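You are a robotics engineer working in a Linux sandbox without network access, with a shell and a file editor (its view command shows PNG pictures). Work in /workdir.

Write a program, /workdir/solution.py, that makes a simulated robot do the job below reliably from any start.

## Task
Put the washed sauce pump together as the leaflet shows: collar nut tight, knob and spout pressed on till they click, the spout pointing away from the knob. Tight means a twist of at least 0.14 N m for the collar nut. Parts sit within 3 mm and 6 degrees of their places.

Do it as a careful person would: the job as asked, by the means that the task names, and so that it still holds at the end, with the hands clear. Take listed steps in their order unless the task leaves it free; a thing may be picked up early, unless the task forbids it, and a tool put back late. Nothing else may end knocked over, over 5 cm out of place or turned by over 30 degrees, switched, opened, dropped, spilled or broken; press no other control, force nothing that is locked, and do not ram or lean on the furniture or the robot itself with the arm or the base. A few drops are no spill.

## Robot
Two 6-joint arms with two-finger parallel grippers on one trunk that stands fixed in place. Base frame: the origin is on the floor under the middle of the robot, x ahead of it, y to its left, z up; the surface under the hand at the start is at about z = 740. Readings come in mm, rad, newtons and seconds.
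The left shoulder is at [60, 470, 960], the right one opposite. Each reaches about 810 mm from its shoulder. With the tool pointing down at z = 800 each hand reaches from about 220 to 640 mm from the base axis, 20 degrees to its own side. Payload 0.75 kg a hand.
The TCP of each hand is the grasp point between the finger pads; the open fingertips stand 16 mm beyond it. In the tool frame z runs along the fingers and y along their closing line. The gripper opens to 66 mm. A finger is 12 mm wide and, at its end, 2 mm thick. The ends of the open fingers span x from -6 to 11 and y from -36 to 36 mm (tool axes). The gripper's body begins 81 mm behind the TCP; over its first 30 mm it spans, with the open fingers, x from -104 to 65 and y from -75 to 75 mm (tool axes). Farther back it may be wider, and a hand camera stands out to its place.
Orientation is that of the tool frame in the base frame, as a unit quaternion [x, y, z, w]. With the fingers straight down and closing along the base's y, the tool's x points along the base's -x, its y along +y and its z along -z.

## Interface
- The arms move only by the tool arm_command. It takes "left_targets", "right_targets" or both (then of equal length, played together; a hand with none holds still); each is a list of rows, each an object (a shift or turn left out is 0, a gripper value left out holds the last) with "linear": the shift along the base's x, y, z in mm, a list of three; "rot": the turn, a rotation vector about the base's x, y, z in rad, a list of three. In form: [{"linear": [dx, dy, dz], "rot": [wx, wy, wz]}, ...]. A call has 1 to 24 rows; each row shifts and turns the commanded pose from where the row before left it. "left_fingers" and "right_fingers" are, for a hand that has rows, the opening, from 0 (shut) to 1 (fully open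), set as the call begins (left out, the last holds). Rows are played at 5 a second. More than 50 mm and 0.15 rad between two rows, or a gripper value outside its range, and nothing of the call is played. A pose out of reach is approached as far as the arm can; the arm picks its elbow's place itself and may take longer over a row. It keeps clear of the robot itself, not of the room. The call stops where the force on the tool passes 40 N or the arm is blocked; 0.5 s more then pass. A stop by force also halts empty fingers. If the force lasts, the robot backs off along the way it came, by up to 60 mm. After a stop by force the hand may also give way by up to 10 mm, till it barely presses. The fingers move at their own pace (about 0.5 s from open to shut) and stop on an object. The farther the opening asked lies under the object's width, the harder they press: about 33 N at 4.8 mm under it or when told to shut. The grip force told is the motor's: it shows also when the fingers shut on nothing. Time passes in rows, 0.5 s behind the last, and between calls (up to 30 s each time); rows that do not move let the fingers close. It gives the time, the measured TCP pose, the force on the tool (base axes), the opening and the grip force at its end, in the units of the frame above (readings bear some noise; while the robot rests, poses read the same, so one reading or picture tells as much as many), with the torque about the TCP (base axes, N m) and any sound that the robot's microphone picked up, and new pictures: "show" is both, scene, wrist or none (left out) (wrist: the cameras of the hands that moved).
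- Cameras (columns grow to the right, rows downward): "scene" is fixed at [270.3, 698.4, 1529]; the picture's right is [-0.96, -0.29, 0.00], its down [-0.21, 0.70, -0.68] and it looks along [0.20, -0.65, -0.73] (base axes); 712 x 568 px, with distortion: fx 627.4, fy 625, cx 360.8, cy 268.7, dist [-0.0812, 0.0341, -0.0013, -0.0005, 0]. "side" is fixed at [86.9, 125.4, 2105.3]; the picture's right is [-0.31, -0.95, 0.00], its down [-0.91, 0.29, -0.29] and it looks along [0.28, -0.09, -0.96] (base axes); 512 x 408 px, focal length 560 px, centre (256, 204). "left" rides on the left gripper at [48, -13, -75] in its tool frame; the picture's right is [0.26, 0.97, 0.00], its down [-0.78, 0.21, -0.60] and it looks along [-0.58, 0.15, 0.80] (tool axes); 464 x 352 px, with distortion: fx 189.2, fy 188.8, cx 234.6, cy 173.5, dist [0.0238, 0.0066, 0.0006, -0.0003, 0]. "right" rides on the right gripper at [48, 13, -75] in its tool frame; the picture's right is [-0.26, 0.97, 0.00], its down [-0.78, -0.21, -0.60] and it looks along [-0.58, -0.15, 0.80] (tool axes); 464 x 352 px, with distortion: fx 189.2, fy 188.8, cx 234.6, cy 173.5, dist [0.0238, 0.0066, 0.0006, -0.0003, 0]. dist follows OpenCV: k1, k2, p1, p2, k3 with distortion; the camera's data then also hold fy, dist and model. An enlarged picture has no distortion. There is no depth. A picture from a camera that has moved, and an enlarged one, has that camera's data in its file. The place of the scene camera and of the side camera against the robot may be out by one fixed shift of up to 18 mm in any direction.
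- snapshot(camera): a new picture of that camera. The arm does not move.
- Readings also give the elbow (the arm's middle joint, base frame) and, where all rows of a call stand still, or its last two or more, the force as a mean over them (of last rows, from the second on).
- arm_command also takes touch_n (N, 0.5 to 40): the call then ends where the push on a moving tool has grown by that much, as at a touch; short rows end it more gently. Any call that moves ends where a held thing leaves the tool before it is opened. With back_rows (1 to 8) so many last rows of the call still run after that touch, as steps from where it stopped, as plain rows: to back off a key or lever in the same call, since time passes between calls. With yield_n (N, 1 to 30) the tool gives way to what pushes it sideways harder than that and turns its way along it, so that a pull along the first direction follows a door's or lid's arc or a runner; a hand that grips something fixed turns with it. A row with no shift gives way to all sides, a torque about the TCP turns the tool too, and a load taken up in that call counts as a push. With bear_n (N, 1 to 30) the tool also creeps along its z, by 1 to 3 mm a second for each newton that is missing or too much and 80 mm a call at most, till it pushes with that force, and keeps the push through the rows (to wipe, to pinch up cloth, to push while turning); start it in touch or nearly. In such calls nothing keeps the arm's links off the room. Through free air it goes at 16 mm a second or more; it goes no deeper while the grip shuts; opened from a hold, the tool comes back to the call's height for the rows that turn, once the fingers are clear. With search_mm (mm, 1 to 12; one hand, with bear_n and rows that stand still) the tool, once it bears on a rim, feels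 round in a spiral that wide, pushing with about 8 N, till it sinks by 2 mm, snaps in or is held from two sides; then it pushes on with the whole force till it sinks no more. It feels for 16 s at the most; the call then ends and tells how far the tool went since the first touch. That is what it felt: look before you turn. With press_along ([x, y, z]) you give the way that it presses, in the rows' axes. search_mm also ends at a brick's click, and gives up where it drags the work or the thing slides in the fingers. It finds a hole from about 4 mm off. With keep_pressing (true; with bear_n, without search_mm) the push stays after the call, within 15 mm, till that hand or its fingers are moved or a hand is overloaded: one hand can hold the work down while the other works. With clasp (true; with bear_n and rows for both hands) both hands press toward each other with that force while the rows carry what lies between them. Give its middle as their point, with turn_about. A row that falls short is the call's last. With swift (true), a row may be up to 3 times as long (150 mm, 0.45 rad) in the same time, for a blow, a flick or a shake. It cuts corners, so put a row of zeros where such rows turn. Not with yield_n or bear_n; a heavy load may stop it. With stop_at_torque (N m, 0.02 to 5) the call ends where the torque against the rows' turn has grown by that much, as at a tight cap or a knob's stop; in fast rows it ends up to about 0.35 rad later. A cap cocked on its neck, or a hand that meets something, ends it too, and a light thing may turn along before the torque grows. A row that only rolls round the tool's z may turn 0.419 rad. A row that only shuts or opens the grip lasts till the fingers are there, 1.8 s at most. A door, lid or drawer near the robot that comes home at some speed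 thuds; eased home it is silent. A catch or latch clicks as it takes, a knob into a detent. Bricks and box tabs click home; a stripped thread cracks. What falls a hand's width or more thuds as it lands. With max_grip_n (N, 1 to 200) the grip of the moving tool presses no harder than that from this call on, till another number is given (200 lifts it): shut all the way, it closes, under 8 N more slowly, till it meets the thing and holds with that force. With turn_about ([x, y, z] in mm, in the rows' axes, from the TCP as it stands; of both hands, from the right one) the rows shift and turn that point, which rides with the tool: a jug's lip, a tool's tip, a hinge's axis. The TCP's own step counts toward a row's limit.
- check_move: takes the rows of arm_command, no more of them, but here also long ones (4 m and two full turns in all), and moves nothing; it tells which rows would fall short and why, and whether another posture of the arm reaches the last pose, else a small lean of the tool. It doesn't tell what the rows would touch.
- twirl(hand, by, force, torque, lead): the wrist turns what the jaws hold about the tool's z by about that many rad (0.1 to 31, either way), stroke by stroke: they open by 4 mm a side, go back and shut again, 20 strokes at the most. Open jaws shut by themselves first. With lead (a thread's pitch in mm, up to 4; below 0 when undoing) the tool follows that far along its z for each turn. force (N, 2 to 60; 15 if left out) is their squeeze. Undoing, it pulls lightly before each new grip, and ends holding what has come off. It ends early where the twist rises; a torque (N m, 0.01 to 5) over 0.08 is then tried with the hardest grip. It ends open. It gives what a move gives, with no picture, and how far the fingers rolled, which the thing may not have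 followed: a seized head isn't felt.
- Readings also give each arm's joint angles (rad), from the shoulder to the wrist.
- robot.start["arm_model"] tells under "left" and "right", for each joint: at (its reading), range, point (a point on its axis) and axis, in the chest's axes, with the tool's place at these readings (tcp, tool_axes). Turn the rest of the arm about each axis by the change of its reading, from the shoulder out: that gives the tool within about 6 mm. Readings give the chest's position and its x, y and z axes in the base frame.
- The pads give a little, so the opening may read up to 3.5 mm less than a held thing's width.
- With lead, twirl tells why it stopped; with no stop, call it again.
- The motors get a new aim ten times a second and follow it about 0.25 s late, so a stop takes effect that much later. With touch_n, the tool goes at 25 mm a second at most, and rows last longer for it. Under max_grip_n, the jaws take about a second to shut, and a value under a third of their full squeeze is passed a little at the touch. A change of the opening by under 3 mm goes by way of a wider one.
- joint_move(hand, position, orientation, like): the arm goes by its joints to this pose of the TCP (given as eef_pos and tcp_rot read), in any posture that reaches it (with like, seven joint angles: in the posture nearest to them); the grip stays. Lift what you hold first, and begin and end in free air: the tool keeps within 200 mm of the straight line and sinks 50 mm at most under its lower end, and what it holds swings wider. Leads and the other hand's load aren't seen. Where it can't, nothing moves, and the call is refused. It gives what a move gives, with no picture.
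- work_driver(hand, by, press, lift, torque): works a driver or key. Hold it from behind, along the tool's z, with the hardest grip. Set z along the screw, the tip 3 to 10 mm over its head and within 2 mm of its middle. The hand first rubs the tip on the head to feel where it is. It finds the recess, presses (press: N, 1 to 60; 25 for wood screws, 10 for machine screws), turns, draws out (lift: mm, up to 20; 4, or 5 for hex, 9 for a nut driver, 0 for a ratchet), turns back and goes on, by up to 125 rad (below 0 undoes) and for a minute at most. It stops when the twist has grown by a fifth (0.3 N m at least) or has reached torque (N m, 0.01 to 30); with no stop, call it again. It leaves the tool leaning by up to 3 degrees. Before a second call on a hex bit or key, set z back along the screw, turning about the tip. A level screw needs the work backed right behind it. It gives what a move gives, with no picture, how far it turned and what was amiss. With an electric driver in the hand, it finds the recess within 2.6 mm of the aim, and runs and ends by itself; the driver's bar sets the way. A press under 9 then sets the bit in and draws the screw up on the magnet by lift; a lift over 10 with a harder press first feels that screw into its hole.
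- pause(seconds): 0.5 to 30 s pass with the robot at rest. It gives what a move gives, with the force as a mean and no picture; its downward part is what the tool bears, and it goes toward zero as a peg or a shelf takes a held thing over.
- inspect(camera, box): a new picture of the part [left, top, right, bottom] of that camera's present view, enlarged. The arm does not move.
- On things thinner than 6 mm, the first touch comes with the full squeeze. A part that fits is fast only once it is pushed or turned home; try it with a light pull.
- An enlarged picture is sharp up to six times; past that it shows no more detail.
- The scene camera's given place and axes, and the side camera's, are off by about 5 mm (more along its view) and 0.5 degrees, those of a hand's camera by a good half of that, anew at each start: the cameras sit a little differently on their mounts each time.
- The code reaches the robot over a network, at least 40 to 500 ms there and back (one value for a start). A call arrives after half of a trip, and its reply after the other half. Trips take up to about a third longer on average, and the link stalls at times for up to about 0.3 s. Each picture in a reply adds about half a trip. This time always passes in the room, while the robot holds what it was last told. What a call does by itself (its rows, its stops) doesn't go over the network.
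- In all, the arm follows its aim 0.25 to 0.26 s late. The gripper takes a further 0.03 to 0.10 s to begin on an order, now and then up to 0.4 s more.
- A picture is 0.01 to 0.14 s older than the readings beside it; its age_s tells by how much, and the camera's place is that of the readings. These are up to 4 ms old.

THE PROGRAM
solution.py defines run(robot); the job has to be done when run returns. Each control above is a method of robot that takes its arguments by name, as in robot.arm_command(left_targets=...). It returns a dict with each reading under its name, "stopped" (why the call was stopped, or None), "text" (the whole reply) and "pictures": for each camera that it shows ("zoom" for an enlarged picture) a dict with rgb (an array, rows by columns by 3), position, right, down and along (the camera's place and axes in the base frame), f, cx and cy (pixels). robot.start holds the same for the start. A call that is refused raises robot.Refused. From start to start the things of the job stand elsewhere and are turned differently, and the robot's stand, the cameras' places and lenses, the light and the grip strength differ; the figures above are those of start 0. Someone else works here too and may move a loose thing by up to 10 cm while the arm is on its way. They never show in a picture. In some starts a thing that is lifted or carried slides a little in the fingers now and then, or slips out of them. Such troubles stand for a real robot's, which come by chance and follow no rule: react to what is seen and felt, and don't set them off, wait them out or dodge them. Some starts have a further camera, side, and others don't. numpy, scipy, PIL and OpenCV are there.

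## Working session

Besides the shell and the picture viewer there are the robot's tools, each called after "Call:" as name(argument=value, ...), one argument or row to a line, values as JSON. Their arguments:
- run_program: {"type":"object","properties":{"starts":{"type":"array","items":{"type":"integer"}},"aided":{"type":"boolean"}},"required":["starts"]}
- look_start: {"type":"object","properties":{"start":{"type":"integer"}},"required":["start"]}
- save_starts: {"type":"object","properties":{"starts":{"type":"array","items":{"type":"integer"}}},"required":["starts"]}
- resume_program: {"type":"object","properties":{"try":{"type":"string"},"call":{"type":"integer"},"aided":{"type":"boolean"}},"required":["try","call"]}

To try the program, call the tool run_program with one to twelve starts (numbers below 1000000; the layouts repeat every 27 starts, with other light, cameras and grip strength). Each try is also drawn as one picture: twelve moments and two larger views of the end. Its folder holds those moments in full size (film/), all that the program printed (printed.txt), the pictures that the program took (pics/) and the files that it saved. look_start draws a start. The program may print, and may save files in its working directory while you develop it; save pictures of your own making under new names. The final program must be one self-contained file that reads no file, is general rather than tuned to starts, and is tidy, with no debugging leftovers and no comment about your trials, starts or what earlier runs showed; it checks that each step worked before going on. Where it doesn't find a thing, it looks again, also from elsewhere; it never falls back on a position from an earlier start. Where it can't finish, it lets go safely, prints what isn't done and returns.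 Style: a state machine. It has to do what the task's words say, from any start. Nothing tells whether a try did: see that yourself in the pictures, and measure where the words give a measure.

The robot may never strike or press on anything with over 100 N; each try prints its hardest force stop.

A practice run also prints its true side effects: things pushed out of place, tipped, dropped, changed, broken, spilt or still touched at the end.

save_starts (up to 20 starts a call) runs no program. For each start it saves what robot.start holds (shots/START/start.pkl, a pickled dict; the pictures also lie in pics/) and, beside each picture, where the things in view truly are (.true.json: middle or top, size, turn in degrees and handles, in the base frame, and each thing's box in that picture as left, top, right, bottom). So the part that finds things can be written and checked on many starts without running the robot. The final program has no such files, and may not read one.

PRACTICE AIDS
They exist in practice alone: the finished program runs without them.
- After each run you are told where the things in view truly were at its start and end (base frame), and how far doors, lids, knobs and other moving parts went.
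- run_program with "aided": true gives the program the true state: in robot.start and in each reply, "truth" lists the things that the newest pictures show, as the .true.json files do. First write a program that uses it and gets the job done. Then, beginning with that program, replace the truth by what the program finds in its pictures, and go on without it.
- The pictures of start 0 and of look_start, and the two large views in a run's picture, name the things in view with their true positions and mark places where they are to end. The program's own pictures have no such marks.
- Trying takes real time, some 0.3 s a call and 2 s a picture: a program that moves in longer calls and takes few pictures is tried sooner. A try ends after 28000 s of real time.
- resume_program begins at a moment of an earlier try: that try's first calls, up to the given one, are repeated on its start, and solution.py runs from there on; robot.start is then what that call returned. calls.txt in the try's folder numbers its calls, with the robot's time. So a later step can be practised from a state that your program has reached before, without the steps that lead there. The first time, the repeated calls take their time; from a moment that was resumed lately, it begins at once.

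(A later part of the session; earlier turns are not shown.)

```bash
cd /workdir && cat src/h_plan.py src/i_hand.py
```

```text
# ---------------------------------------------------------------- choosing hands, grasps and ways

HOPELESS, REGRASP = 150, 3.5
Pick = collections.namedtuple("Pick", "cost arm twin grasp width")


def strain(q):
    """The cost of a posture: a straight elbow, a straight or folded wrist, a joint near its end."""
    room = np.minimum(q - LOWEST, HIGHEST - q) / (0.4, 0.1, 0.5, 0.4, 0.1, 0.4)
    cost = (barrier(q[..., 2], 1.0, 0.5) + barrier(q[..., 4], 0.5, 0.22) + barrier(q[..., 4], 1.55, 1.9)
            + barrier(room.min(-1), 1, 0.3))
    return cost + (cost / 5) ** 5


def pitch(H):
    """How far the fingers lean from straight down; above 0, the hand's camera is underneath."""
    return np.arctan2(-H[..., 2, 0], -H[..., 2, 2])


def tightness(gaps):
    return barrier(gaps.min(-1), 6, 0.5) + 0.02 * (ramp(gaps, 20, 0) ** 2).sum(-1)


def crowding(scene, part, H, opening):
    """The cost of what the open hand comes near on its way to these poses, and of what blocks its camera."""
    middles, radii = hand_balls(opening)
    points = np.concatenate([apply(backed(H, mm), middles) for mm in (0, NEAR, FAR)], 1)
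    sight = apply(backed(H, NEAR), np.linspace((48, 0, -75), (6, 0, NEAR), 16))
    return (tightness(scene.gaps(points, part) - np.tile(radii, 3)) + 0.04 * scene.unknown(points).sum(1)
            + 2 * ramp(scene.gaps(sight, part).min(1), 8, 3))


def best_opening(scene, part, H, width):
    """How far to open the fingers round a part: wide, unless there is little room."""
    return width + min((SPARE, 12, 16), key=lambda spare: crowding(scene, part, H[None], width + spare)[0] - spare / 4)


def hold_costs(scene, part, T, rise, arms, grasps, widths, rough=False):
    """For each arm, grasp and twin, the cost of taking or leaving the part at T. Roughly, only the board is near."""
    H = T @ part.twins @ grasps[:, None]
    cost, low = np.full((len(arms), *H.shape[:2]), np.inf), np.full(H.shape[:2], np.inf)
    for width in set(widths):
        (middles, radii), some = hand_balls(width + SPARE), (H[..., 2, 2] < 0.2) & (widths == width)[:, None]
        heights = H[some][:, 2, :3] @ middles.T + H[some][:, 2, 3:] - radii
        low[some] = barrier(heights.min(1) - (BOARD_TOP if rough else TABLE - 6), 6, 0.5)
    fits = low < HOPELESS
    for arm, own in zip(arms, cost):
        q = np.array([arm.links.joints(P) for P in (H[fits], backed(H[fits], FAR), shift(rise * Z) @ H[fits])])
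        own[fits] = strain(q).max(0) + barrier(np.ptp(q, axis=0).max(-1), 0.6, 1.3) + 1 + H[fits][:, 2, 2]
        own[fits] += part.weight * ramp(abs(q[0, :, 5]), 1.5, 2.6)
    for width in set(widths) if not rough else ():
        some = (cost.min(0) < HOPELESS) & (widths == width)[:, None]
        low[some] = crowding(scene, part, H[some], width + SPARE)
    lever = dot(np.cross(apply(T, part.shape.middle) - H[..., :3, 3], Z), H[..., :3, 1])
    return cost + low + (lever * part.weight / 60) ** 2


def best_stroke(scene, arms, nut, T):
    """The arm, its first grasp and the angle for the easiest long stroke that turns a nut at T clockwise."""
    cost, strokes = hold_costs(scene, nut, T, 10, arms, nut.grasps, nut.widths), []
    q = np.array([arm.links.joints((T @ nut.twins @ nut.grasps[:, None]).reshape(-1, 4, 4)) for arm in arms])
    q = q.reshape(*cost.shape, 6)
    cost = cost + barrier(abs(q - np.roll(q, 1, 2)).max(-1), 0.5, 0.9)
    for n in range(2, 10):
        total = np.max([np.roll(cost, k, 2) for k in range(n + 1)], 0) + 16 / n
        a, k, j = np.unravel_index(total.argmin(), total.shape)
        strokes.append((total.min(), arms[a], nut.twins[j] @ nut.grasps[k], n * 15 * DEG))
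    return min(strokes, key=lambda stroke: stroke[0])[1:]


def vantage(scene, arm, eye, target):
    """The cost and the easiest pose of the hand, near its present one, with its camera at eye and the target in view."""
    H = shift(eye) @ EVERY_WAY @ shift(-arm.eye.local[:3, 3])
    H = H[abs(np.arctan2(*((target - eye) @ H[:, :3, :3]).T[::2]) + 22 * DEG) < 20 * DEG]
    q, (middles, radii) = arm.links.joints(H), hand_balls(arm.width)
    cost = strain(q) + barrier((scene.gaps(apply(H, middles)) - radii).min(1), 15, 5) + norm(q - arm.q)
    return cost.min(), H[cost.argmin()]


class Place:
    """Where a part can be let go, turned so on its base; in some places it has to be pressed home first.

    It gets there by stages, each of them a thing, a point on it, and the part's height above that point.
    """

    def __init__(self, base, stages, turned=pose(), pressed=False):
        self.base, self.stages, self.turned, self.pressed = base, stages, turned, pressed

    def point(self, stage):
        return apply(self.stages[stage][0].T, self.stages[stage][1])

    def pose(self, stage):
        return pose(self.base.T[:3, :3], self.point(stage) + self.stages[stage][2] * Z) @ self.turned


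def free_places(scene, arms, part):
    """Places on the board with room round them, as near to both arms as may be."""
    spots = grid(np.arange(-90, 91, 15), np.arange(-255, 256, 15), [0])
    points = apply(scene.board.T, spots)
    around = points[:, None] + np.vstack([r * ALL_ROUND[:, :3, 0] for r in np.linspace(0, part.shape.radius + 45, 9)])
    taken = (scene.gaps(around + 7 * Z, part) < 6) @ np.repeat(np.linspace(1, 0.1, 9), 24)
    far = np.max([norm(points - arm.links.shoulder) for arm in arms], 0)
    chosen = []
    for spot in spots[np.argsort(taken + far / 25)]:
        if len(chosen) < 6 and all(norm(spot - other) > 55 for other in chosen):
            chosen.append(spot)
    places = [Place(scene.board, [(scene.board, spot, 12), (scene.board, spot, 0)], turned)
              for spot in chosen for stand in part.stands[:part.steady] for turned in part.yawed(stand, 8)]
    return [p for p in places if scene.gaps(apply(p.pose(-1), part.shape.touch) + 7 * Z, part).min() > 6]


class Route:
    """The cheapest way for a part to its goal: in one go, or set down and taken anew on the way."""

    def __init__(self, scene, arms, part, goal, perches):
        self.scene, self.arms, self.part, self.goal = scene, arms, part, goal
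        self.costs = {goal: self.costs_at(goal)}
        start = hold_costs(scene, part, part.T, 45, arms, part.grasps, part.widths).min(-1)
        self.solve()
        if (start + self.onward).min() > REGRASP + 3:
            rough = free_places(scene, arms, part) + perches
            self.costs.update({place: self.costs_at(place, True) for place in rough})
            for _ in range(25):
                self.solve()
                doubtful = set(self.stops(start)) & set(rough)
                if not doubtful:
                    break
                for place in doubtful:
                    self.costs[place] = self.costs_at(place)
                    rough.remove(place)
            self.rest.update({place: self.rest[place] + 2 for place in rough})

    def costs_at(self, place, rough=False):
        return self.place_costs(place, self.arms, self.part.grasps, self.part.widths, rough).min(-1) + 0.7 * rough

    def place_costs(self, place, arms, grasps, widths, rough=False):
        T = place.pose(-1)
        cost = hold_costs(self.scene, self.part, T, (place.pose(0) - T)[2, 3] + 25, arms, grasps, widths, rough)
        if place.pressed:
            cost += (norm(apply(grasps, 10 * Z[None])[..., :2]) / 6) ** 2
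        if place.base is not self.scene.board:
            H = place.pose(0) @ self.part.twins @ grasps[:, None]
            x, z = (dot(place.point(0) - H[..., :3, 3], H[..., :3, axis]) for axis in (0, 2))
            liked = -25 if self.part.shape is BALL else 30
            cost += 2 * ramp((x - 48) / (z + 75), -0.15, 0.1) + np.minimum((pitch(H) / DEG - liked) ** 2 / 1600, 1.2)
        return cost

    def solve(self):
        """Works out what is left to pay from each place on, and from each grasp on."""
        self.onward = self.costs[self.goal] + self.part.costs
        for _ in range(3):
            self.rest = {place: REGRASP + (cost + self.onward).min() for place, cost in self.costs.items()} | {self.goal: 0}
            self.onward = np.min([cost + self.rest[place] for place, cost in self.costs.items()], 0) + self.part.costs

    def stops(self, cost):
        """The places on the cheapest way on from a pick with these costs."""
        places = []
        while self.goal not in places and len(places) < 4:
            best = (cost + self.onward).argmin()
            places.append(min(self.costs, key=lambda place: self.costs[place].flat[best] + self.rest[place]))
            cost = self.costs[places[-1]]
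        return places

    def first(self, near=None):
        """The next pick. An arm that is near already goes first, turned as it is."""
        part = self.part
        cost = hold_costs(self.scene, part, part.T, 45, self.arms, part.grasps, part.widths) + self.onward[..., None]
        if near:
            H = part.T @ part.twins @ part.grasps[:, None]
            turned = np.arccos(np.clip(((H * near.hand.T)[..., :3, :3].sum((-1, -2)) - 1) / 2, -1, 1))
            cost += (2 + 0.2 * cost.min()) * np.array([ramp(turned + (arm is not near), 0, 0.6) for arm in self.arms])
        a, k, j = np.unravel_index(cost.argmin(), cost.shape)
        return Pick(cost.min(), self.arms[a], part.twins[j], part.grasps[k], part.widths[k])

    def next_place(self, arm, aside=False):
        """The place and the twin for the part as this arm now holds it: on its way, or else aside on the board."""
        grasp, width = inv(self.part.local)[None], np.array([arm.width])
        costs = {place: rest + self.place_costs(place, [arm], grasp, width)[0, 0] + aside * HOPELESS
                 for place, rest in self.rest.items()}
        if min(cost.min() for cost in costs.values()) > 25:
            costs.update({place: 15 + self.place_costs(place, [arm], grasp, width)[0, 0]
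                          for place in free_places(self.scene, self.arms, self.part)})
        place = min(costs, key=lambda place: costs[place].min())
        if costs[place].min() > 10 * HOPELESS:
            raise Trouble(f"the {self.part.name} can't be put anywhere as it is held")
        return place, self.part.twins[costs[place].argmin()]


def way_between(scene, arm, goal):
    """A joint path to a posture that keeps the hand, and what it holds, well above everything."""
    middles, radii = hand_balls(arm.width)
    if arm.held:
        middles = np.vstack([middles, apply(arm.held.local, thinned(arm.held.shape.touch, 60))])
        radii = np.r_[radii, np.full(len(middles) - len(radii), 5)]
    up, ways = np.array([0, -1, 0.15, 0, 0, 0]), []
    for first, last in itertools.product((0, 0.12, 0.28, 0.5), repeat=2):
        corners = [arm.q, arm.q + first * up, goal + last * up, goal]
        path = [np.linspace(a, b, int(norm((b - a) * (14, 14, 10, 7, 7, 7)) + 0.99) + 1)[1:]
                for a, b in zip(corners, corners[1:])]
        path = np.clip(np.vstack([*path, goal]), LOWEST, HIGHEST)
        points = apply(arm.links.true_pose(np.vstack([path, (path[1:] + path[:-1]) / 2])), middles)
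        risk = barrier((scene.gaps(points, arm.held) - radii).min(1), 40, 8) + scene.unknown(points).max(1)
        ways.append((first + last + risk.sum(), path))
    return min(ways, key=lambda way: way[0])[1]
# ---------------------------------------------------------------- what an arm does by sight

AROUND = np.r_[np.eye(3), -np.eye(3)]


class Worker(Arm):
    """An arm that looks through the camera on its hand."""

    def __init__(self, robot, name, eye):
        super().__init__(robot, name)
        self.camera, self.scene, self.held, self.held_width = Camera(robot, name, self.eye), None, None, 0
        homes = [np.array([a, -0.9, 2.25, 0, 1.5, 0]) for a in (0.5, 0, -0.6, -1.2)]
        self.home, self.parked, self.knows_fingers = min(homes, key=lambda q: self.hides(q, eye)), False, False

    def hides(self, q, eye):
        """The share of the table that the arm hides from an eye."""
        shoulder, elbow, wrist, tool = (self.links.frames(q)[i][:3, 3] - eye for i in (1, 2, 3, 6))
        line = np.vstack([np.linspace(a, b, 7) for a, b in ((shoulder, elbow), (elbow, wrist), (wrist, tool))])
        ways = unit(grid(np.linspace(280, 710, 10), np.linspace(-420, 400, 16), [BOARD_TOP]) - eye)
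        return (norm(np.cross(ways[:, None], line)) < [48] * 16 + [75, 85, 70, 45, 30]).any(1).mean()

    def park(self):
        if not self.parked:
            if self.scene:
                self.follow(way_between(self.scene, self, self.home))
            self.jump(self.home)
        self.parked = True

    def travel(self, H, opening=None):
        """Takes the hand to a pose and sees where it is; first to a place above, while that is in much doubt."""
        self.parked, q = False, self.links.joints(H)
        if np.trace(self.links.pose_doubt(q)[:3, :3]) > 12 ** 2:
            self.follow(way_between(self.scene, self, q + (0, -0.3, 0.2, 0, 0.1, 0)), opening=opening)
            self.orient()
        self.follow(way_between(self.scene, self, self.links.joints(H)), opening=opening)
        return self.orient()

    @property
    def screens(self):
        return self.fingers + self.scene.things

    def look_at(self, *things, points=(), border=12):
        points = np.vstack([apply(t.T, t.shape.touch) for t in things] + list(points))
        return self.camera.close_up((points[:, None] + border * AROUND).reshape(-1, 3), self.screens)

    def find_fingers(self, view):
        """Learns how the camera sits on the hand."""
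        poses = hunt([view], self.fingers, self.eye, scatter(1500, 7, 0), 2)
        self.knows_fingers = best_fit([view], self.fingers, self.eye, poses, spread(3, 0.3), (5, 4, 3, 3)) > 0.5

    def orient(self):
        """Takes a wide picture and learns from it where the hand is."""
        view, board = self.camera.whole(self.screens), self.scene.board
        if not self.knows_fingers and not self.held:
            self.find_fingers(view)
        marks = [thing for thing in self.scene.things if thing is not self.held]
        doubt, expected = self.links.pose_doubt(self.q), self.hand.T
        mm, degrees = np.sqrt(np.diag(doubt)).reshape(2, 3) / [[1], [DEG]]
        tries, cell = (8000, 6) if norm(degrees) > 3 else (1200, 3)
        steps = scatter(tries, np.minimum(2 * mm, 8), 2.7 * degrees)
        poses = [expected] + hunt([view], marks, self.hand, steps, cell, cell - 1)
        if best_fit([view], marks, self.hand, poses, inv(doubt), (2 * cell, cell + 1, 4, 3)) < 0.3:
            self.hand.T = expected
            return view
        loose = {thing: thing.T for thing in marks if thing is not board and not thing.parent}
        free = {self.hand: inv(doubt), **{thing: spread((2.5, 2.5, 1), (1, 1, 1.5)) for thing in loose}}
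        left = fit([view], marks, free, (5, 4, 3, 3), 250)[:6, :6]
        self.links.learn(self.q, self.hand.T, left)
        for thing, T in loose.items():
            thing.T = T
        return view

    @property
    def holds(self):
        return self.held is not None and self.width > 0.3 * self.held_width

    def see_held(self, view, much=1.0):
        """Fits the held part, which may have slid and turned between the fingers."""
        part, pads = self.held, self.hand.T @ shift((3, 0, 9))

        def follow(mm, degrees, tries=500):
            return track([view], [part], part, pads, mm, degrees, tries), part.T

        share, T = follow(np.array([2, 0.6, 2]) * much, np.array([1.5, 5, 1.5]) * much)
        if share < 0.68:
            follow((6, 0.3, 6), (0.7, 22, 0.7), 8000)
            share, part.T = max((share + 0.06, T), follow((1.5, 0.6, 1.5), 2.5, 1000), key=lambda r: r[0])
        if share < 0.35 or not self.holds:
            raise Trouble(f"the {part.name} is not in the fingers as it should be")

    def see_pump(self, view, much=1.0):
        """Fits the jar with all that is in it. Gives whether it is there."""
        jar, pump = self.scene.jar, self.scene.pump
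        was, top = jar.T, jar.T @ shift(JAR_RIM * Z)
        jar.T = turn(np.clip(swing(jar.T[:3, 2], Z), -0.005, 0.005), top[:3, 3]) @ jar.T
        if track([view], pump, jar, top, np.array([2.5, 2.5, 1]) * much, np.array([0.4, 0.4, 1.5]) * much) < 0.4:
            jar.T = was
            return False
        free = {jar: spread_at(jar.T, top, 1, 0.2)}
        for part in sorted(pump[1:], key=lambda part: sum(part.rides(other) for other in pump)):
            lean = 2 if part.shape is PLUNGER else 0.1
            free[part] = spread((1, 1, 0.1 if part.seated else 1), (lean, lean, 1))
        fit([view], pump, free, (5, 4, 3, 3), 300)
        return True

    def grab(self, part, pick):
        """Goes in from nearby, shuts the fingers on the part and lifts it."""
        grasp = pick.twin @ pick.grasp
        back = -8 * (part.T @ grasp)[:3, 2]
        self.settle(backed(part.T @ grasp, NEAR), back, 2.5, 3.5)
        frame = shift(apply(part.T @ grasp, 8 * Z))
        if track([self.look_at(part)], [part], part, frame, 1.5, 1) < 0.35:
            raise Trouble(f"the {part.name} is no longer in front of the hand")
        self.settle(part.T @ grasp, back, 1.6, 1.6)
        self.grip(0, part.squeeze)
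        if not max(pick.width - 6, 0.5) < self.width < pick.width + 4:
            raise Trouble(f"the fingers shut to {self.width:.0f} mm on the {part.name}")
        T = inv(self.hand.T) @ part.T @ pick.twin
        off = step_to(np.eye(4), T @ pick.grasp) * (1, 0, 1, 0, 1, 0 if part.shape is LID else 1)
        part.parent, part.local = self.hand, nudge(np.eye(4), off) @ inv(pick.grasp)
        self.held, self.held_width, self.exerts = part, self.width, np.r_[part.weight * Z, 0, 0, 0]
        self.glide(shift(45 * Z) @ self.hand.T)
        self.see_held(self.look_at(part))

    def line_up(self, place, stage, twin):
        """Brings the held part over its place by sight."""
        part, (thing, point, _) = self.held, place.stages[stage]
        for attempt in range(7):
            self.settle(place.pose(stage) @ twin @ inv(part.local), 8 * Z, 0.8 * part.slack, 2.5)
            view = self.look_at(part, points=apply(thing.T, point + 45 * AROUND))
            self.see_held(view, 0.4)
            if not self.see_pump(view, 0.4):
                raise Trouble("the pump is not where it was")
            miss = step_to(part.T @ inv(twin), place.pose(stage))
            if norm(miss[:2]) < part.slack + 0.15 * attempt and norm(miss[3:]) < (2 + 0.4 * attempt) * DEG:
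                return
            if norm(miss[3:]) > 12 * DEG:
                break
        raise Trouble(f"the {part.name} can't be lined up")

    def lower(self, place, twin):
        """Takes the held part down to where it is let go, and makes sure that it goes."""
        goal = place.pose(-1) @ twin @ inv(self.held.local)
        self.exerts, self.clicked = np.zeros(6), False
        depth = (self.hand.T - goal)[2, 3]
        for left in [depth - 15, 0][bool(depth < 22):]:
            self.glide(shift(left * Z) @ goal, pace=4, free=False)
            if (self.hand.T - goal)[2, 3] > left + 6.5 + 3 * (place.pressed and not left):
                raise Trouble(f"the {self.held.name} doesn't go down")

    def press(self):
        """Presses the held part down ever harder till it clicks, and eases off."""
        H = self.hand.T

        def push(force):
            self.exerts[2] = -force
            self.glide(shift((self.hand.T - H)[2, 3] * Z) @ H, free=False)

        with contextlib.suppress(Trouble):
            while not self.clicked and self.exerts[2] > -45 and norm(self.force) < 36:
                push(3 - self.exerts[2])
        push(-self.exerts[2] / 3)
        push(0)
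        if not self.clicked:
            raise Trouble(f"the {self.held.name} doesn't click")

    def swing(self, axis, grasp, first, last, **options):
        """Takes the hand round the z axis of a pose, from one angle to another."""
        angles = np.linspace(first, last, int(abs(last - first) / 0.13) + 2)[1:]
        self.glide(*(axis @ about(2, angles) @ grasp), pace=45, **options)

    def let_go(self, base=None):
        part, self.held, self.exerts = self.held, None, np.zeros(6)
        self.grip(best_opening(self.scene, part, self.hand.T, self.width + 1.5))
        if part:
            part.attach(base)

    def back_off(self):
        self.glide(backed(self.hand.T, NEAR), backed(self.hand.T, FAR), pace=15)

    def look_into(self, mouth):
        """A close view from above of the mouth of a tube."""
        if norm((self.eye.T[:3, 3] - mouth)[:2]) > 15:
            self.see_pump(self.travel(vantage(self.scene, self, mouth + 130 * Z, mouth)[1], 40))
        view = self.look_at(points=[mouth], border=45)
        self.see_pump(view, 0.6)
        return view
```

```bash
cd /workdir && cat src/j_job.py dev/h.py dev/lg dev/rp.py dev/t_plan.py dev/ed.py
```

```text
# ---------------------------------------------------------------- the job, as a state machine

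Step = collections.namedtuple("Step", "part place seat")
MOST_TROUBLES, MOST_STATES = 9, 120


def leaflet_steps(s):
    """The leaflet's steps: each part, where it is let go, and where it then sits on that place's base."""
    barrel, outlet, tip = np.array([BARREL_X, 0, MOUTH]), np.array([OUTLET_X, 0, MOUTH]), 94 * Z

    def step(part, base, at, heights, seat, first=()):
        stages = [*first, *[(base, at, height) for height in heights]]
        return Step(part, Place(base, stages, pressed=part in (s.knob, s.spout)), shift(at + seat * Z))

    return [step(s.body, s.jar, JAR_FLOOR * Z, (22, -1), 0, [(s.jar, JAR_RIM * Z, 8)]),
            step(s.lid, s.body, (JAR_RIM - JAR_FLOOR - LID_SKIRT) * Z, (31, -2), 0),
            step(s.balls[0], s.body, barrel, (13, 11), -88),
            step(s.balls[1], s.body, outlet, (13, 11), -34),
            step(s.spring, s.body, barrel, (6, -18), -86),
            step(s.plunger, s.body, barrel, (6, -33), -41),
            step(s.nut, s.body, barrel, (6, -14), -12, [(s.plunger, tip, 4), (s.plunger, tip, -17)]),
            *[step(ring, s.plunger, tip, (6, -24), seat) for ring, seat in zip(s.rings, (-47, -35))],
            step(s.knob, s.plunger, tip, (6, -12), -12),
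            step(s.spout, s.body, outlet, (6, -18), -18)]


class Job:
    """Each state does its work and gives the next state. Whatever goes wrong leads to recover."""

    def __init__(self, robot):
        pictures = robot.start["pictures"]
        self.cameras = [Camera(robot, name, Thing(None, told_pose(pictures[name])))
                        for name in ("scene", "side") if name in pictures]
        self.arms = [Worker(robot, name, self.cameras[0].eye.T[:3, 3]) for name in ("left", "right")]
        self.scene = self.steps = self.route = self.pick = self.arm = self.place = self.twin = self.stroke = None
        self.troubles, self.states, self.fumbles, self.turned, self.twists = [], 0, 0, 0, []
        self.state = self.survey

    @property
    def part(self):
        return self.steps[0].part

    @property
    def spent(self):
        return len(self.troubles) >= MOST_TROUBLES or self.states >= MOST_STATES

    def advance(self):
        self.states += 1
        try:
            self.state = self.state()
        except Exception as trouble:
            self.troubles.append(trouble)
            self.state = self.recover if len(self.troubles) < MOST_TROUBLES + 3 else self.finish

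    def use(self, arm):
        """Parks all arms but this one."""
        for other in self.arms:
            if other is not arm:
                other.park()
        self.arm = arm

    def survey(self):
        """Looks the table over with the fixed cameras."""
        self.use(None)
        views = [camera.mosaic(grid((250, 760), (-480, 480), (TABLE, TABLE + 60)), 0.8, []) for camera in self.cameras]
        if not self.scene:
            self.scene = self.arms[0].scene = self.arms[1].scene = Scene(views)
            self.scene.find_leaflet(views)
            self.steps = leaflet_steps(self.scene)
        self.scene.review(views)
        wanted = [self.scene.jar, self.part] if self.troubles else self.scene.parts
        return self.search if any(part.local is None for part in wanted) else self.plan

    def search(self):
        """Looks with the hands' cameras for what the fixed cameras don't show, first behind the jar."""
        scene = self.scene
        for x, y in (150, 50), (-110, 40), (110, 260), (-130, 280):
            for arm in self.arms:
                target = apply(scene.board.T, np.array([x, -arm.side * y, 0]))
                eye = target + 220 * Z + 110 * unit((arm.links.shoulder - target) * (0.5, 1, 0))
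                cost, H = vantage(scene, arm, eye, target)
                if cost < HOPELESS and any(part.local is None for part in scene.parts):
                    self.use(arm)
                    view = arm.travel(H, 66)
                    for part in [part for part in scene.parts if part.local is None]:
                        scene.find([view], part, least=0.5)
        for part in scene.jar, self.part:
            if part.local is None:
                raise Trouble(f"the {part.name} is nowhere to be seen")
        return self.plan

    def plan(self):
        """Chooses the hand and the grasp for the next part."""
        scene = self.scene
        if self.spent:
            return self.finish
        if self.part.local is None:
            return self.survey
        if self.stroke:
            return self.screw
        if not scene.body.rides(scene.jar) and scene.jar.T[1, 0] > 0:
            scene.jar.T = scene.jar.T @ about(2, np.pi)
        self.route = Route(scene, self.arms, self.part, self.steps[0].place, self.perches())
        self.pick = self.route.first()
        if self.pick.cost > HOPELESS:
            raise Trouble(f"neither hand can get at the {self.part.name}")
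        return self.approach

    def perches(self):
        """Places on the outlet where a part can wait to be taken anew."""
        body, outlet, top = self.scene.body, np.array([OUTLET_X, 0, MOUTH]), self.part.shape.high[2]
        if self.part.shape is SPOUT:
            stages = [(body, outlet, 6), (body, outlet, -12)]
            return [Place(body, stages, yaw) for yaw in about(2, np.r_[-120:0:30, 30:121:30] * DEG)]
        if self.part.shape in (KNOB, NUT):
            return [Place(body, [(body, outlet, top + 7), (body, outlet, top)], about(0, np.pi))]
        return []

    def approach(self):
        """Takes the hand near the part and has a close look at it."""
        scene, part, pick = self.scene, self.part, self.pick
        self.use(pick.arm)
        H, was = part.T @ pick.twin @ pick.grasp, part.middle
        view = self.arm.travel(backed(H, FAR), pick.width + 16)
        if scene.fit_closely(self.arm.look_at(part, border=18), part) < 0.4:
            part.not_at.append(was)
            if not scene.find([view], part, was, 0.55):
                raise Trouble(f"the {part.name} is not where it was")
            return self.plan
        self.pick = pick = self.route.first(self.arm)
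        change = step_to(self.arm.hand.T, backed(part.T @ pick.twin @ pick.grasp, FAR))
        if pick.cost > HOPELESS or self.spent:
            return self.plan
        return self.take if pick.arm is self.arm and norm(change[:3]) < 30 and norm(change[3:]) < 0.4 else self.approach

    def take(self):
        part, pick = self.part, self.pick
        opening = best_opening(self.scene, part, part.T @ pick.twin @ pick.grasp, pick.width)
        if abs(opening - self.arm.width) > 2:
            self.arm.grip(opening)
        self.place, self.fumbles = None, 0
        self.arm.grab(part, pick)
        part.not_at.clear()
        return self.carry

    def carry(self):
        """Takes the part over the place where it is to go next."""
        arm, scene = self.arm, self.scene
        self.place, self.twin = self.route.next_place(arm, aside=self.fumbles > 1 or self.spent)
        view = arm.travel(shift(25 * Z) @ self.place.pose(0) @ self.twin @ inv(self.part.local))
        arm.see_held(view, 0.6)
        if self.place.base is not scene.board and not arm.see_pump(view) and not scene.find_pump([view]):
            raise Trouble("the pump is not where it was")
        miss = step_to(self.part.T, self.place.pose(0) @ self.twin)
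        return self.carry if (norm(miss[:2]) > 20 or norm(miss[3:]) > 0.2) and not self.spent else self.put

    def put(self):
        """Lines the part up, lowers it, presses it home where it has to click, and lets go."""
        arm, place, on_board = self.arm, self.place, self.place.base is self.scene.board
        for stage in range(len(place.stages) - 1):
            if on_board:
                arm.settle(place.pose(stage) @ self.twin @ inv(self.part.local), 8 * Z, 3, 2)
            else:
                arm.line_up(place, stage, self.twin)
        arm.lower(place, self.twin)
        if place.pressed:
            arm.press()
        arm.let_go(None if on_board else place.base)
        self.part.T = place.pose(-1)
        arm.back_off()
        return self.check if place is self.steps[0].place else self.plan

    def check(self):
        """Sees whether the part sits in its place."""
        arm, (part, place, seat) = self.arm, self.steps[0]
        part.local = seat
        if part.shape in (BALL, SPRING):
            sits = self.scene.lies_inside(arm.look_into(place.point(0)), part, place.point(0))
        else:
            view = arm.look_at(part, border=30)
            arm.see_pump(view, 0.6)
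            sits = self.scene.sits(view, part, seat)
        if not sits:
            raise Trouble(f"the {part.name} doesn't sit in its place")
        return self.screw if part.shape is NUT else self.next_step

    def screw(self):
        """Takes the hand that can best turn the nut to it."""
        scene, nut = self.scene, self.part
        arm, *self.stroke = best_stroke(scene, self.arms, nut, scene.body.T @ shift((BARREL_X, 0, NUT_HOME)))
        self.use(arm)
        view = arm.travel(backed(self.nut_axis() @ self.stroke[0], FAR), 62)
        if not arm.see_pump(view):
            raise Trouble("the pump is not where it was")
        arm.glide(backed(self.nut_axis() @ self.stroke[0], NEAR))
        return self.turn_nut

    def nut_axis(self):
        return pose(self.scene.body.T[:3, :3], self.scene.nut.T[:3, 3])

    def turn_nut(self):
        """One stroke: grips the nut, turns it as far as the hand goes or till it is tight, and opens."""
        arm, nut, (grasp, stroke) = self.arm, self.part, self.stroke
        if not arm.see_pump(arm.look_at(nut, border=30), 0.8):
            raise Trouble("the pump is not where it was")
        axis, turned, tight = self.nut_axis(), 0, False
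        arm.settle(axis @ grasp, 1.5, 3)
        arm.grip(0, 20)
        if abs(arm.width - 44) > 4:
            raise Trouble(f"the fingers shut to {arm.width:.0f} mm on the collar nut")
        arm.exerts[2] = -3
        while turned < stroke - 1e-3 and not tight:
            left = min(2.7 * 2 * np.pi - self.turned, (nut.local[2, 3] - NUT_HOME - 1.5) / THREAD * 2 * np.pi)
            step = min(np.clip(left, 8 * DEG, 60 * DEG), stroke - turned)
            arm.swing(axis, grasp, -turned, -turned - step, free=False)
            turned, self.turned = turned + step, self.turned + step
            nut.local = shift(-step / (2 * np.pi) * THREAD * Z) @ nut.local
            self.twists.append(arm.torque[2])
            tight = left < 60 * DEG and self.is_tight(axis)
        arm.exerts[2] = 0
        arm.glide(arm.hand.T, free=False)
        arm.grip(62)
        if not tight and self.turned < 6 * 2 * np.pi:
            arm.swing(axis, grasp, -turned, 0)
            return self.turn_nut
        arm.back_off()
        return self.check_nut

    def is_tight(self, axis):
        """Whether the twist has risen well past what is asked, or far enough to take the jar along."""
        rise = np.array(self.twists[-2:]) - np.quantile(self.twists, 0.4)
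        if rise[-1] > 0.1:
            self.arm.see_pump(self.arm.orient(), 2)
        dragged = -step_to(axis, self.nut_axis())[5] / DEG
        return rise.min() > 0.24 or (rise[-1] > 0.17 and dragged > 4) or dragged > 10

    def check_nut(self):
        arm, nut = self.arm, self.part
        arm.see_pump(arm.orient(), 2)
        home = shift((BARREL_X, 0, NUT_HOME))
        if self.turned >= 6 * 2 * np.pi or not self.scene.sits(arm.look_at(nut, border=30), nut, home):
            self.stroke, self.turned, self.twists = None, 0, []
            raise Trouble("the collar nut doesn't go home")
        return self.next_step

    def next_step(self):
        self.steps.pop(0).part.seated = True
        self.troubles, self.states, self.stroke = [], 0, None
        return self.plan if self.steps else self.finish

    def recover(self):
        """Gets the hand clear, with the part if it still has it, and goes on from what is then seen."""
        arm = self.arm
        if arm and not arm.parked:
            self.fumbles, arm.exerts = self.fumbles + 1, np.zeros(6)
            if arm.holds and self.fumbles < 4:
                below = (self.place.pose(0) @ self.twin - self.part.T)[2, 3] if self.place else -15
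                arm.glide(shift(np.clip(below + 15, 0, 110) * Z) @ arm.hand.T, free=False)
                return self.carry
            if arm.held:
                arm.let_go()
                self.part.local = None
            elif arm.reply[arm.name + "_grasp_force"] > 3:
                arm.let_go()
            arm.back_off()
        return self.finish if self.spent else self.survey

    def finish(self):
        """Takes the hands clear and tells how far the job got."""
        for arm in self.arms:
                if arm.held:
                    arm.let_go()
                arm.park()
        if self.steps == []:
            print("The pump is put together.")
        else:
            left = ", ".join(step.part.name for step in self.steps) if self.steps else "all parts"
            print(f"Not fitted: {left}.", *(f"Last trouble: {trouble}." for trouble in self.troubles[-1:]))


def run(robot):
    job = Job(robot)
    while job.state:
        job.advance()
import pickle,time,os,json,re,traceback,types
np.set_printoptions(precision=1,suppress=True,linewidth=220)
_G=globals()
class _Pk(pickle.Pickler):
    def persistent_id(self,o):
        if isinstance(o,Spy): return 'robot'
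        if isinstance(o,Shape): return ('F',FINGERS.index(o)) if o in FINGERS else [k for k,v in _G.items() if v is o][0]
        if isinstance(o,type) and _G.get(o.__name__) is o and o.__module__==Job.__module__: return o.__name__
def _load(f,robot):
    u=type('U',(pickle.Unpickler,),dict(persistent_load=lambda s,k: robot if k=='robot' else FINGERS[k[1]] if isinstance(k,tuple) else _G[k]))(open(f,'rb'));return u.load()
def overlay(view,things,scale=1.5):
    im=(255*(view.rgb[:,:,::-1]/255)**.65).astype(np.uint8);scale=min(scale,1400/im.shape[1])
    im=cv2.warpAffine(im,np.array([[scale,0,0],[0,scale,0.]]),tuple((view.size*scale).astype(int)),flags=cv2.INTER_CUBIC)
    for l in outlines([view],things,160):
        for p,b in zip(l.pixels()[0],l.border): cv2.circle(im,tuple(int(x) for x in p*scale*16),14,(0,0,255) if b else (255,255,0),-1,cv2.LINE_AA,4)
    return im
class Spy:
    def __init__(s,robot,n=0,out='.',rec=None):
        s.r,s.n,s.out,s.rec,s.views,s.job,s.truth,s.t=robot,n,out,rec,[],None,{},0;s.start=robot and robot.start
        for d in('ck','rec','dbg'): os.makedirs(f'{out}/{d}',exist_ok=True)
        s.log=open(f'{out}/log.txt','w');_G['SPY']=s
    def flush(s):
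        for n,v in s.views:
            if s.job and s.job.scene: s.job.scene.screen([v]);cv2.imwrite(f'{s.out}/dbg/{n:03d}.jpg',overlay(v,s.job.scene.things+[f for a in s.job.arms for f in a.fingers if v.eye is a.eye]))
            if s.job and s.job.scene: pickle.dump(dict(eye=v.eye.T,things=[(getattr(t,'name','board'),t.T,t.parent is v.eye.parent) for t in s.job.scene.things],fingers=[f.T for a in s.job.arms for f in a.fingers if v.eye is a.eye]),open(f'{s.out}/dbg/{n:03d}.pkl','wb'))
        s.views=[]
    def __getattr__(s,name):
        if name.startswith('__'): raise AttributeError(name)
        if name=='Refused': return s.r.Refused if s.r else ZeroDivisionError
        def call(**k):
            if name not in('inspect','snapshot'): s.flush()
            s.n+=1
            if s.rec:
                nm,k0,r=pickle.load(open(f'{s.rec}/rec/{s.n:03d}.pkl','rb'))
                if nm!=name: raise SystemExit(f'replay diverged at {s.n}: {name} vs {nm}')
            else:
                r=getattr(s.r,name)(**k);pickle.dump((name,k,dict(r)),open(f'{s.out}/rec/{s.n:03d}.pkl','wb'))
            s.t=r.get('t',s.t)
            if r.get('truth'): s.truth=r['truth']
            odd=[l for l in r.get('text','').split('\n') if l and not re.match(r'(t|left_\w+|right_\w+|\w+_joint angles|chest \w+):|.*picture|.*of its own|.*joints allow|taken|.*mean force',l)]
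            if odd: P('   !',' / '.join(odd)[:300])
            return r
        return call
def P(*a): print(f'{SPY.n:3d}',*[f'{x:.2f}' if isinstance(x,float) else x for x in a],file=SPY.log,flush=True)
def st(a,b): s=step_to(a,b);return f'{s[:3]}{s[3:]/DEG}'
def _wrap(owner,name):
    def deco(f):
        old=_G[name] if owner is None else getattr(owner,name)
        new=functools.wraps(old)(lambda *a,**k: f(old,*a,**k))
        _G.__setitem__(name,new) if owner is None else setattr(owner,name,new)
    return deco
for _n in('whole','close_up','mosaic'):
    @_wrap(Camera,_n)
    def _(old,*a,**k): v=old(*a,**k);SPY.views.append((SPY.n,v));return v
@_wrap(None,'track')
def _(old,views,things,m,*a,**k): T=m.T;r=old(views,things,m,*a,**k);P('   track',m.name,r,st(T,m.T));return r
@_wrap(Worker,'orient')
def _(old,A): T=A.hand.T;v=old(A);P('   orient',support([v],[t for t in A.scene.things if t is not A.held]),st(T,A.hand.T),'at',A.hand.T[:3,3].round(),'pitch %.0f'%(pitch(A.hand.T)/DEG));return v
@_wrap(Worker,'find_fingers')
def _(old,A,v): T=A.eye.local;old(A,v);P('   fingers',support([v],A.fingers),st(T,A.eye.local))
@_wrap(Scene,'fit_loose')
def _(old,S,views,p,T,*a):
    r=old(S,views,p,T,*a)
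    if a: P('   loose',p.name,r,int(explained(views,p)),st(T,p.T))
    return r
@_wrap(Scene,'find')
def _(old,S,views,p,*a,**k): r=old(S,views,p,*a,**k);P('   find',p.name,r and evidence(views,p)[0],r and p.middle.round());return r
@_wrap(Arm,'settle')
def _(old,A,goal,*a,**k): n=SPY.n;old(A,goal,*a,**k);P('   settle',SPY.n-n,step_to(A.hand.T,goal)[:3])
@_wrap(Arm,'grip')
def _(old,A,*a,**k): T=A.hand.T;old(A,*a,**k);P('   grip',A.width,A.reply[A.name+'_grasp_force'],step_to(T,A.hand.T)[:3],'F',A.force)
@_wrap(Worker,'lower')
def _(old,A,place,twin):
    try: old(A,place,twin)
    finally: P('   lower',(A.held.T-place.pose(-1)@twin)[2,3],'F',A.force)
@_wrap(Job,'is_tight')
def _(old,J,axis):
    r=old(J,axis);T={t['name'].split()[-1]:t for t in SPY.truth}
    if J.twists[-1]-np.median(J.twists)>.07: P('   twist',J.turned/2/np.pi,J.twists[-1],np.median(J.twists),step_to(axis,J.nut_axis())[5]/DEG,J.scene.nut.local[2,3])
    return r
@_wrap(Arm,'follow')
def _(old,A,*a,**k):
    old(A,*a,**k)
    if A.exerts[2]<-3.5: P('   push',A.exerts[2],A.hand.T[:3,3],A.force)
@_wrap(Scene,'lies_inside')
def _(old,S,v,p,m): P('   inside',float(v.colour_at("red", m + grid(*[np.arange(-8, 8.1,.5)] * 2, [0])).mean()),support([v],[S.body]));return old(S,v,p,m)
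@_wrap(Route,'next_place')
def _(old,R,*a,**k):
    r=old(R,*a,**k)
    if r[0] is not R.goal: P('   RELAY',r[0].point(-1).round())
    return r
def true_part(job):
    n=job.part.name.split()[-1]
    P('   true',*[f"{np.array(t['centre']).astype(int)} t{t['tilt']} y{t['yaw']:.0f}" for t in SPY.truth if t['name'].endswith(n)],'mine',job.part.middle.round() if job.part.local is not None else None)
def true_stack():
    tr=SPY.truth;tr=tr if isinstance(tr,list) else []
    j=[t for t in tr if t['name']=='sauce jar']
    if j: P('   TRUE',j[0]['centre'],j[0]['yaw'],*[f"| {t['name'].split()[-1]} {(np.array(t['centre'][:2])-j[0]['centre'][:2]).astype(int)} z{t['foot_top_z'][0]:.0f} t{t['tilt']} y{t['yaw']:.0f}" for t in tr if t is not j[0] and 'board' not in t['name'] and abs(np.array(t['centre'][:2])-j[0]['centre'][:2]).max()<75 and t['foot_top_z'][0]>753])
def drive(job,cfg):
    SPY.job=job;t0=time.time();k=0
    try:
        while job.state:
            k+=1;name=job.state.__name__;part=job.steps[0].part.name if job.steps else ''
            _Pk(open(f'{SPY.out}/ck/{SPY.n:03d}_{name}.pkl','wb')).dump(job)
            P(name.upper(),part,job.arm.name if job.arm else '','t=%.0f real=%.0f cpu=%.0f'%(SPY.t,time.time()-t0,time.process_time()))
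            if re.match(cfg.get('stop','^$'),f'{name} {part}') or k>cfg.get('states',400): break
            nt=len(job.troubles);job.advance()
            if len(job.troubles)>nt:
                e=job.troubles[-1];P('TROUBLE',str(e) if isinstance(e,Trouble) else 'BUG '+''.join(traceback.format_exception(e))[-900:]);job.troubles[-1]=str(e)
                if job.steps: true_part(job)
                if not isinstance(e,Trouble) and not cfg.get('bugs'): print('BUG');break
                if nt+1>=cfg.get('troubles',99): print('TROUBLES',part);break
            SPY.flush()
            if name in('plan','approach') and job.pick: P('   pick',job.pick.cost,job.pick.arm.name,job.pick.width)
            if name.startswith('check'): true_stack()
            if name=='plan' and job.steps: true_part(job)
        if cfg.get('then'): exec(open('/workdir/dev/'+cfg['then']).read(),dict(_G,job=job))
    except Exception: P(traceback.format_exc()[-900:]);print('FAILED')
    SPY.flush()
def run(robot):
    cfg=json.load(open('/workdir/dev/cfg.json'));cv2.setNumThreads(1)
    if cfg.get('resume'):
        f=cfg['resume'];job=_load(f,Spy(robot,int(os.path.basename(f).split('_')[0])))
        if cfg.get('patch'): exec(cfg['patch'],dict(_G,job=job))
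    else:
        pickle.dump(dict(robot.start),open('start.pkl','wb'));job=Job(Spy(robot))
    drive(job,cfg)
#!/bin/bash
# lg RUN from to [grep -v pattern]
d=$(ls -d /workdir/runs/*$1 | tail -1)
awk -v a=${2:-0} -v b=${3:-99999} '{if($1~/^[0-9]+$/)n=$1} n>=a&&n<=b' $d/log.txt | sed 's/  */ /g;s/\.0,/,/g;s/\[ /[/g;s/ \]/]/g;s/ real=.*//' | grep -Ev "${4:-ZZZZ}" | cut -c1-${W:-200}
import sys;sys.path.insert(0,'/workdir/dev')
import glob,os
for _f in sorted(glob.glob('/workdir/src/*.py'))+['/workdir/dev/h.py']: exec(compile(open(_f).read(),_f,'exec'))
from mont import mont
def rdir(r): return sorted(glob.glob(f'/workdir/runs/*{r}'))[-1]
def replay(r,ck,out='/workdir/v/rp'):
    d=rdir(r);f=sorted(glob.glob(f'{d}/ck/{ck}*.pkl'))[0];job=_load(f,Spy(None,int(os.path.basename(f).split('_')[0]),out,d));SPY.job=job;return job
def rec(r,n): return pickle.load(open(f'{rdir(r)}/rec/{n:03d}.pkl','rb'))
def snap(r,n,d=None):
    "view and things as they were believed after picture n"
    S=pickle.load(open(f'{d or rdir(r)}/dbg/{n:03d}.pkl','rb'));shapes={p.name:p for p in make_parts()} if not hasattr(snap,'s') else snap.s;snap.s=shapes
    th=[]
    for name,T,held in S['things']:
        t=copy.copy(shapes[name]) if name in shapes else Thing(BOARD if name=='board' else LEAFLET);t.local=T;t.name=name;t.held=held;th.append(t)
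    F=[Thing(s,T,None,1.2) for s,T in zip(FINGERS,S['fingers'])]
    for f in F: f.name='finger'
    v=View(list(rec(r,n)[2]['pictures'].values())[0],Thing(None,S['eye']),th+F);v.n=n;v.things={t.name:t for t in th};return v
def fitdims(samples,build,p,rounds=(10,8,6,5,4,3,3,3),fixed=(),known=spread(1.5,3)):
    "samples: (view,thing); build(dict)->Shape"
    from scipy.spatial import cKDTree
    keys=[k for k in p if k not in fixed];B=lambda p: build(types.SimpleNamespace(**p))
    for reach in rounds:
        S=B(p);E=[B(dict(p,**{k:p[k]+1e-4})).edge for k in keys];tr=[cKDTree(e) for e in E];L=[]
        for v,t in samples:
            t.shape=S;l=outlines([v],[t],500)
            if not l: continue
            l=l[0];l.measure(reach);J=[]
            for e,k in zip(E,tr):
                d,j=k.query(l.points);J.append(dot(((e[j]-l.points)*1e4*(d<.01)[:,None])@t.T[:3,:3].T,l.pull))
            l.J=np.c_[l.lever(t),np.array(J).T];l.c=np.r_[6*len(L)+np.arange(6),np.arange(-len(keys),0)];L.append(l)
        N=6*len(L)+len(keys);step=np.zeros(N)
        for w in np.geomspace(.6*reach,max(.2*reach,.8),6):
            H=np.diag(np.r_[np.tile(np.diag(known),len(L)),np.ones(len(keys))/.5**2]);g=np.zeros(N)
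            for l in L:
                t,wt=l.match(l.J@step[l.c],w);W=l.J.T*(wt/max(.6,w/2)**2);H[np.ix_(l.c,l.c)]+=W@l.J;g[l.c]+=W@t
            step=np.linalg.solve(H,g)
        for l in L: l.thing.T=nudge(l.thing.T,step[l.c[:6]])
        for k,x in zip(keys,step[-len(keys):]): p[k]+=x
    S=B(p)
    for v,t in samples: t.shape=S
    sd=np.sqrt(np.diag(inv(H)))[-len(keys):];print(' '.join(f'{k}={p[k]:.2f}'+'?'*int(s>.2) for k,s in zip(keys,sd)),np.mean([support([v],[t]) for v,t in samples]).round(2))
def crop(v,t,size=380,things=None):
    uv=v.project(apply(t.T,t.shape.touch))[0];c=(uv.min(0)+uv.max(0))/2;h=np.ptp(uv,axis=0).max()*.56;k=size/2/h
    im=cv2.warpAffine((255*(v.rgb[:,:,::-1]/255)**.5).astype('uint8'),np.c_[np.eye(2)*k,(h-c)*k],(size,size),flags=cv2.INTER_CUBIC)
    for l in outlines([v],things or [t],200):
        for p,b in zip(l.pixels()[0],l.border): cv2.circle(im,tuple(int(x) for x in (p-c+h)*k*16),14,(0,0,255) if b else (255,255,0),-1,cv2.LINE_AA,4)
    return im
import sys,time; sys.path.insert(0,'/workdir/dev')
from off import *
class R: pass
for s in map(int,sys.argv[1:]):
    S,V=surveyed(s);r=R();r.start=S;J=Job(r)
    f=f'/workdir/v/scene{s}.pkl'
    W=J.scene=Scene(V)
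    if os.path.exists(f):
        for t,T in zip([W.leaflet]+W.parts,pickle.load(open(f,'rb'))): t.local=T
    else:
        W.find_leaflet(V)
        for p in W.parts: W.find(V,p)
        pickle.dump([t.local for t in [W.leaflet]+W.parts],open(f,'wb'))
    if W.jar.T[1,0]>0: W.jar.T=W.jar.T@about(2,np.pi)
    if s==0: W.knob.T=turn(np.pi*X,W.knob.middle)@W.knob.T
    J.steps=leaflet_steps(W);print('start',s,W.jar.T[:2,3])
    while J.steps:
        p=J.part;o=[];t0=time.time()
        for i in range(4):
            rt=Route(W,J.arms,p,J.steps[0].place,J.perches());k=rt.first();A=k.arm;H=p.T@k.twin@k.grasp
            A.hand.T=H;p.parent=A.hand;p.local=inv(k.grasp);A.width=k.width
            c=0;pl,tw=rt.next_place(A);H2=pl.pose(-1)@tw@k.grasp
            o.append(f"{A.name[0]} {k.cost:.1f} {pitch(H)/DEG:.0f}>{pitch(H2)/DEG:.0f}")
            p.parent=None;p.T=pl.pose(-1)
            if pl is J.steps[0].place: break
        p.parent=J.steps[0].place.base;p.local=J.steps[0].seat;J.steps.pop(0)
        if len(o)>1 or k.cost>4: print(f'  {p.name[-6:]:6} {time.time()-t0:.1f}s',' | '.join(o))
def sub(f,*pairs):
    f='/workdir/'+f;s=open(f).read()
    for a,b in zip(pairs[::2],pairs[1::2]):
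        assert a in s,(f,a);s=s.replace(a,b)
    open(f,'w').write(s)
def cut(f,a,b,new):
    "replace from a up to (not including) b; b None: to the end"
    f='/workdir/'+f;s=open(f).read();i=s.index(a);j=len(s) if b is None else s.index(b,i+1)
    open(f,'w').write(s[:i]+new+s[j:])
```

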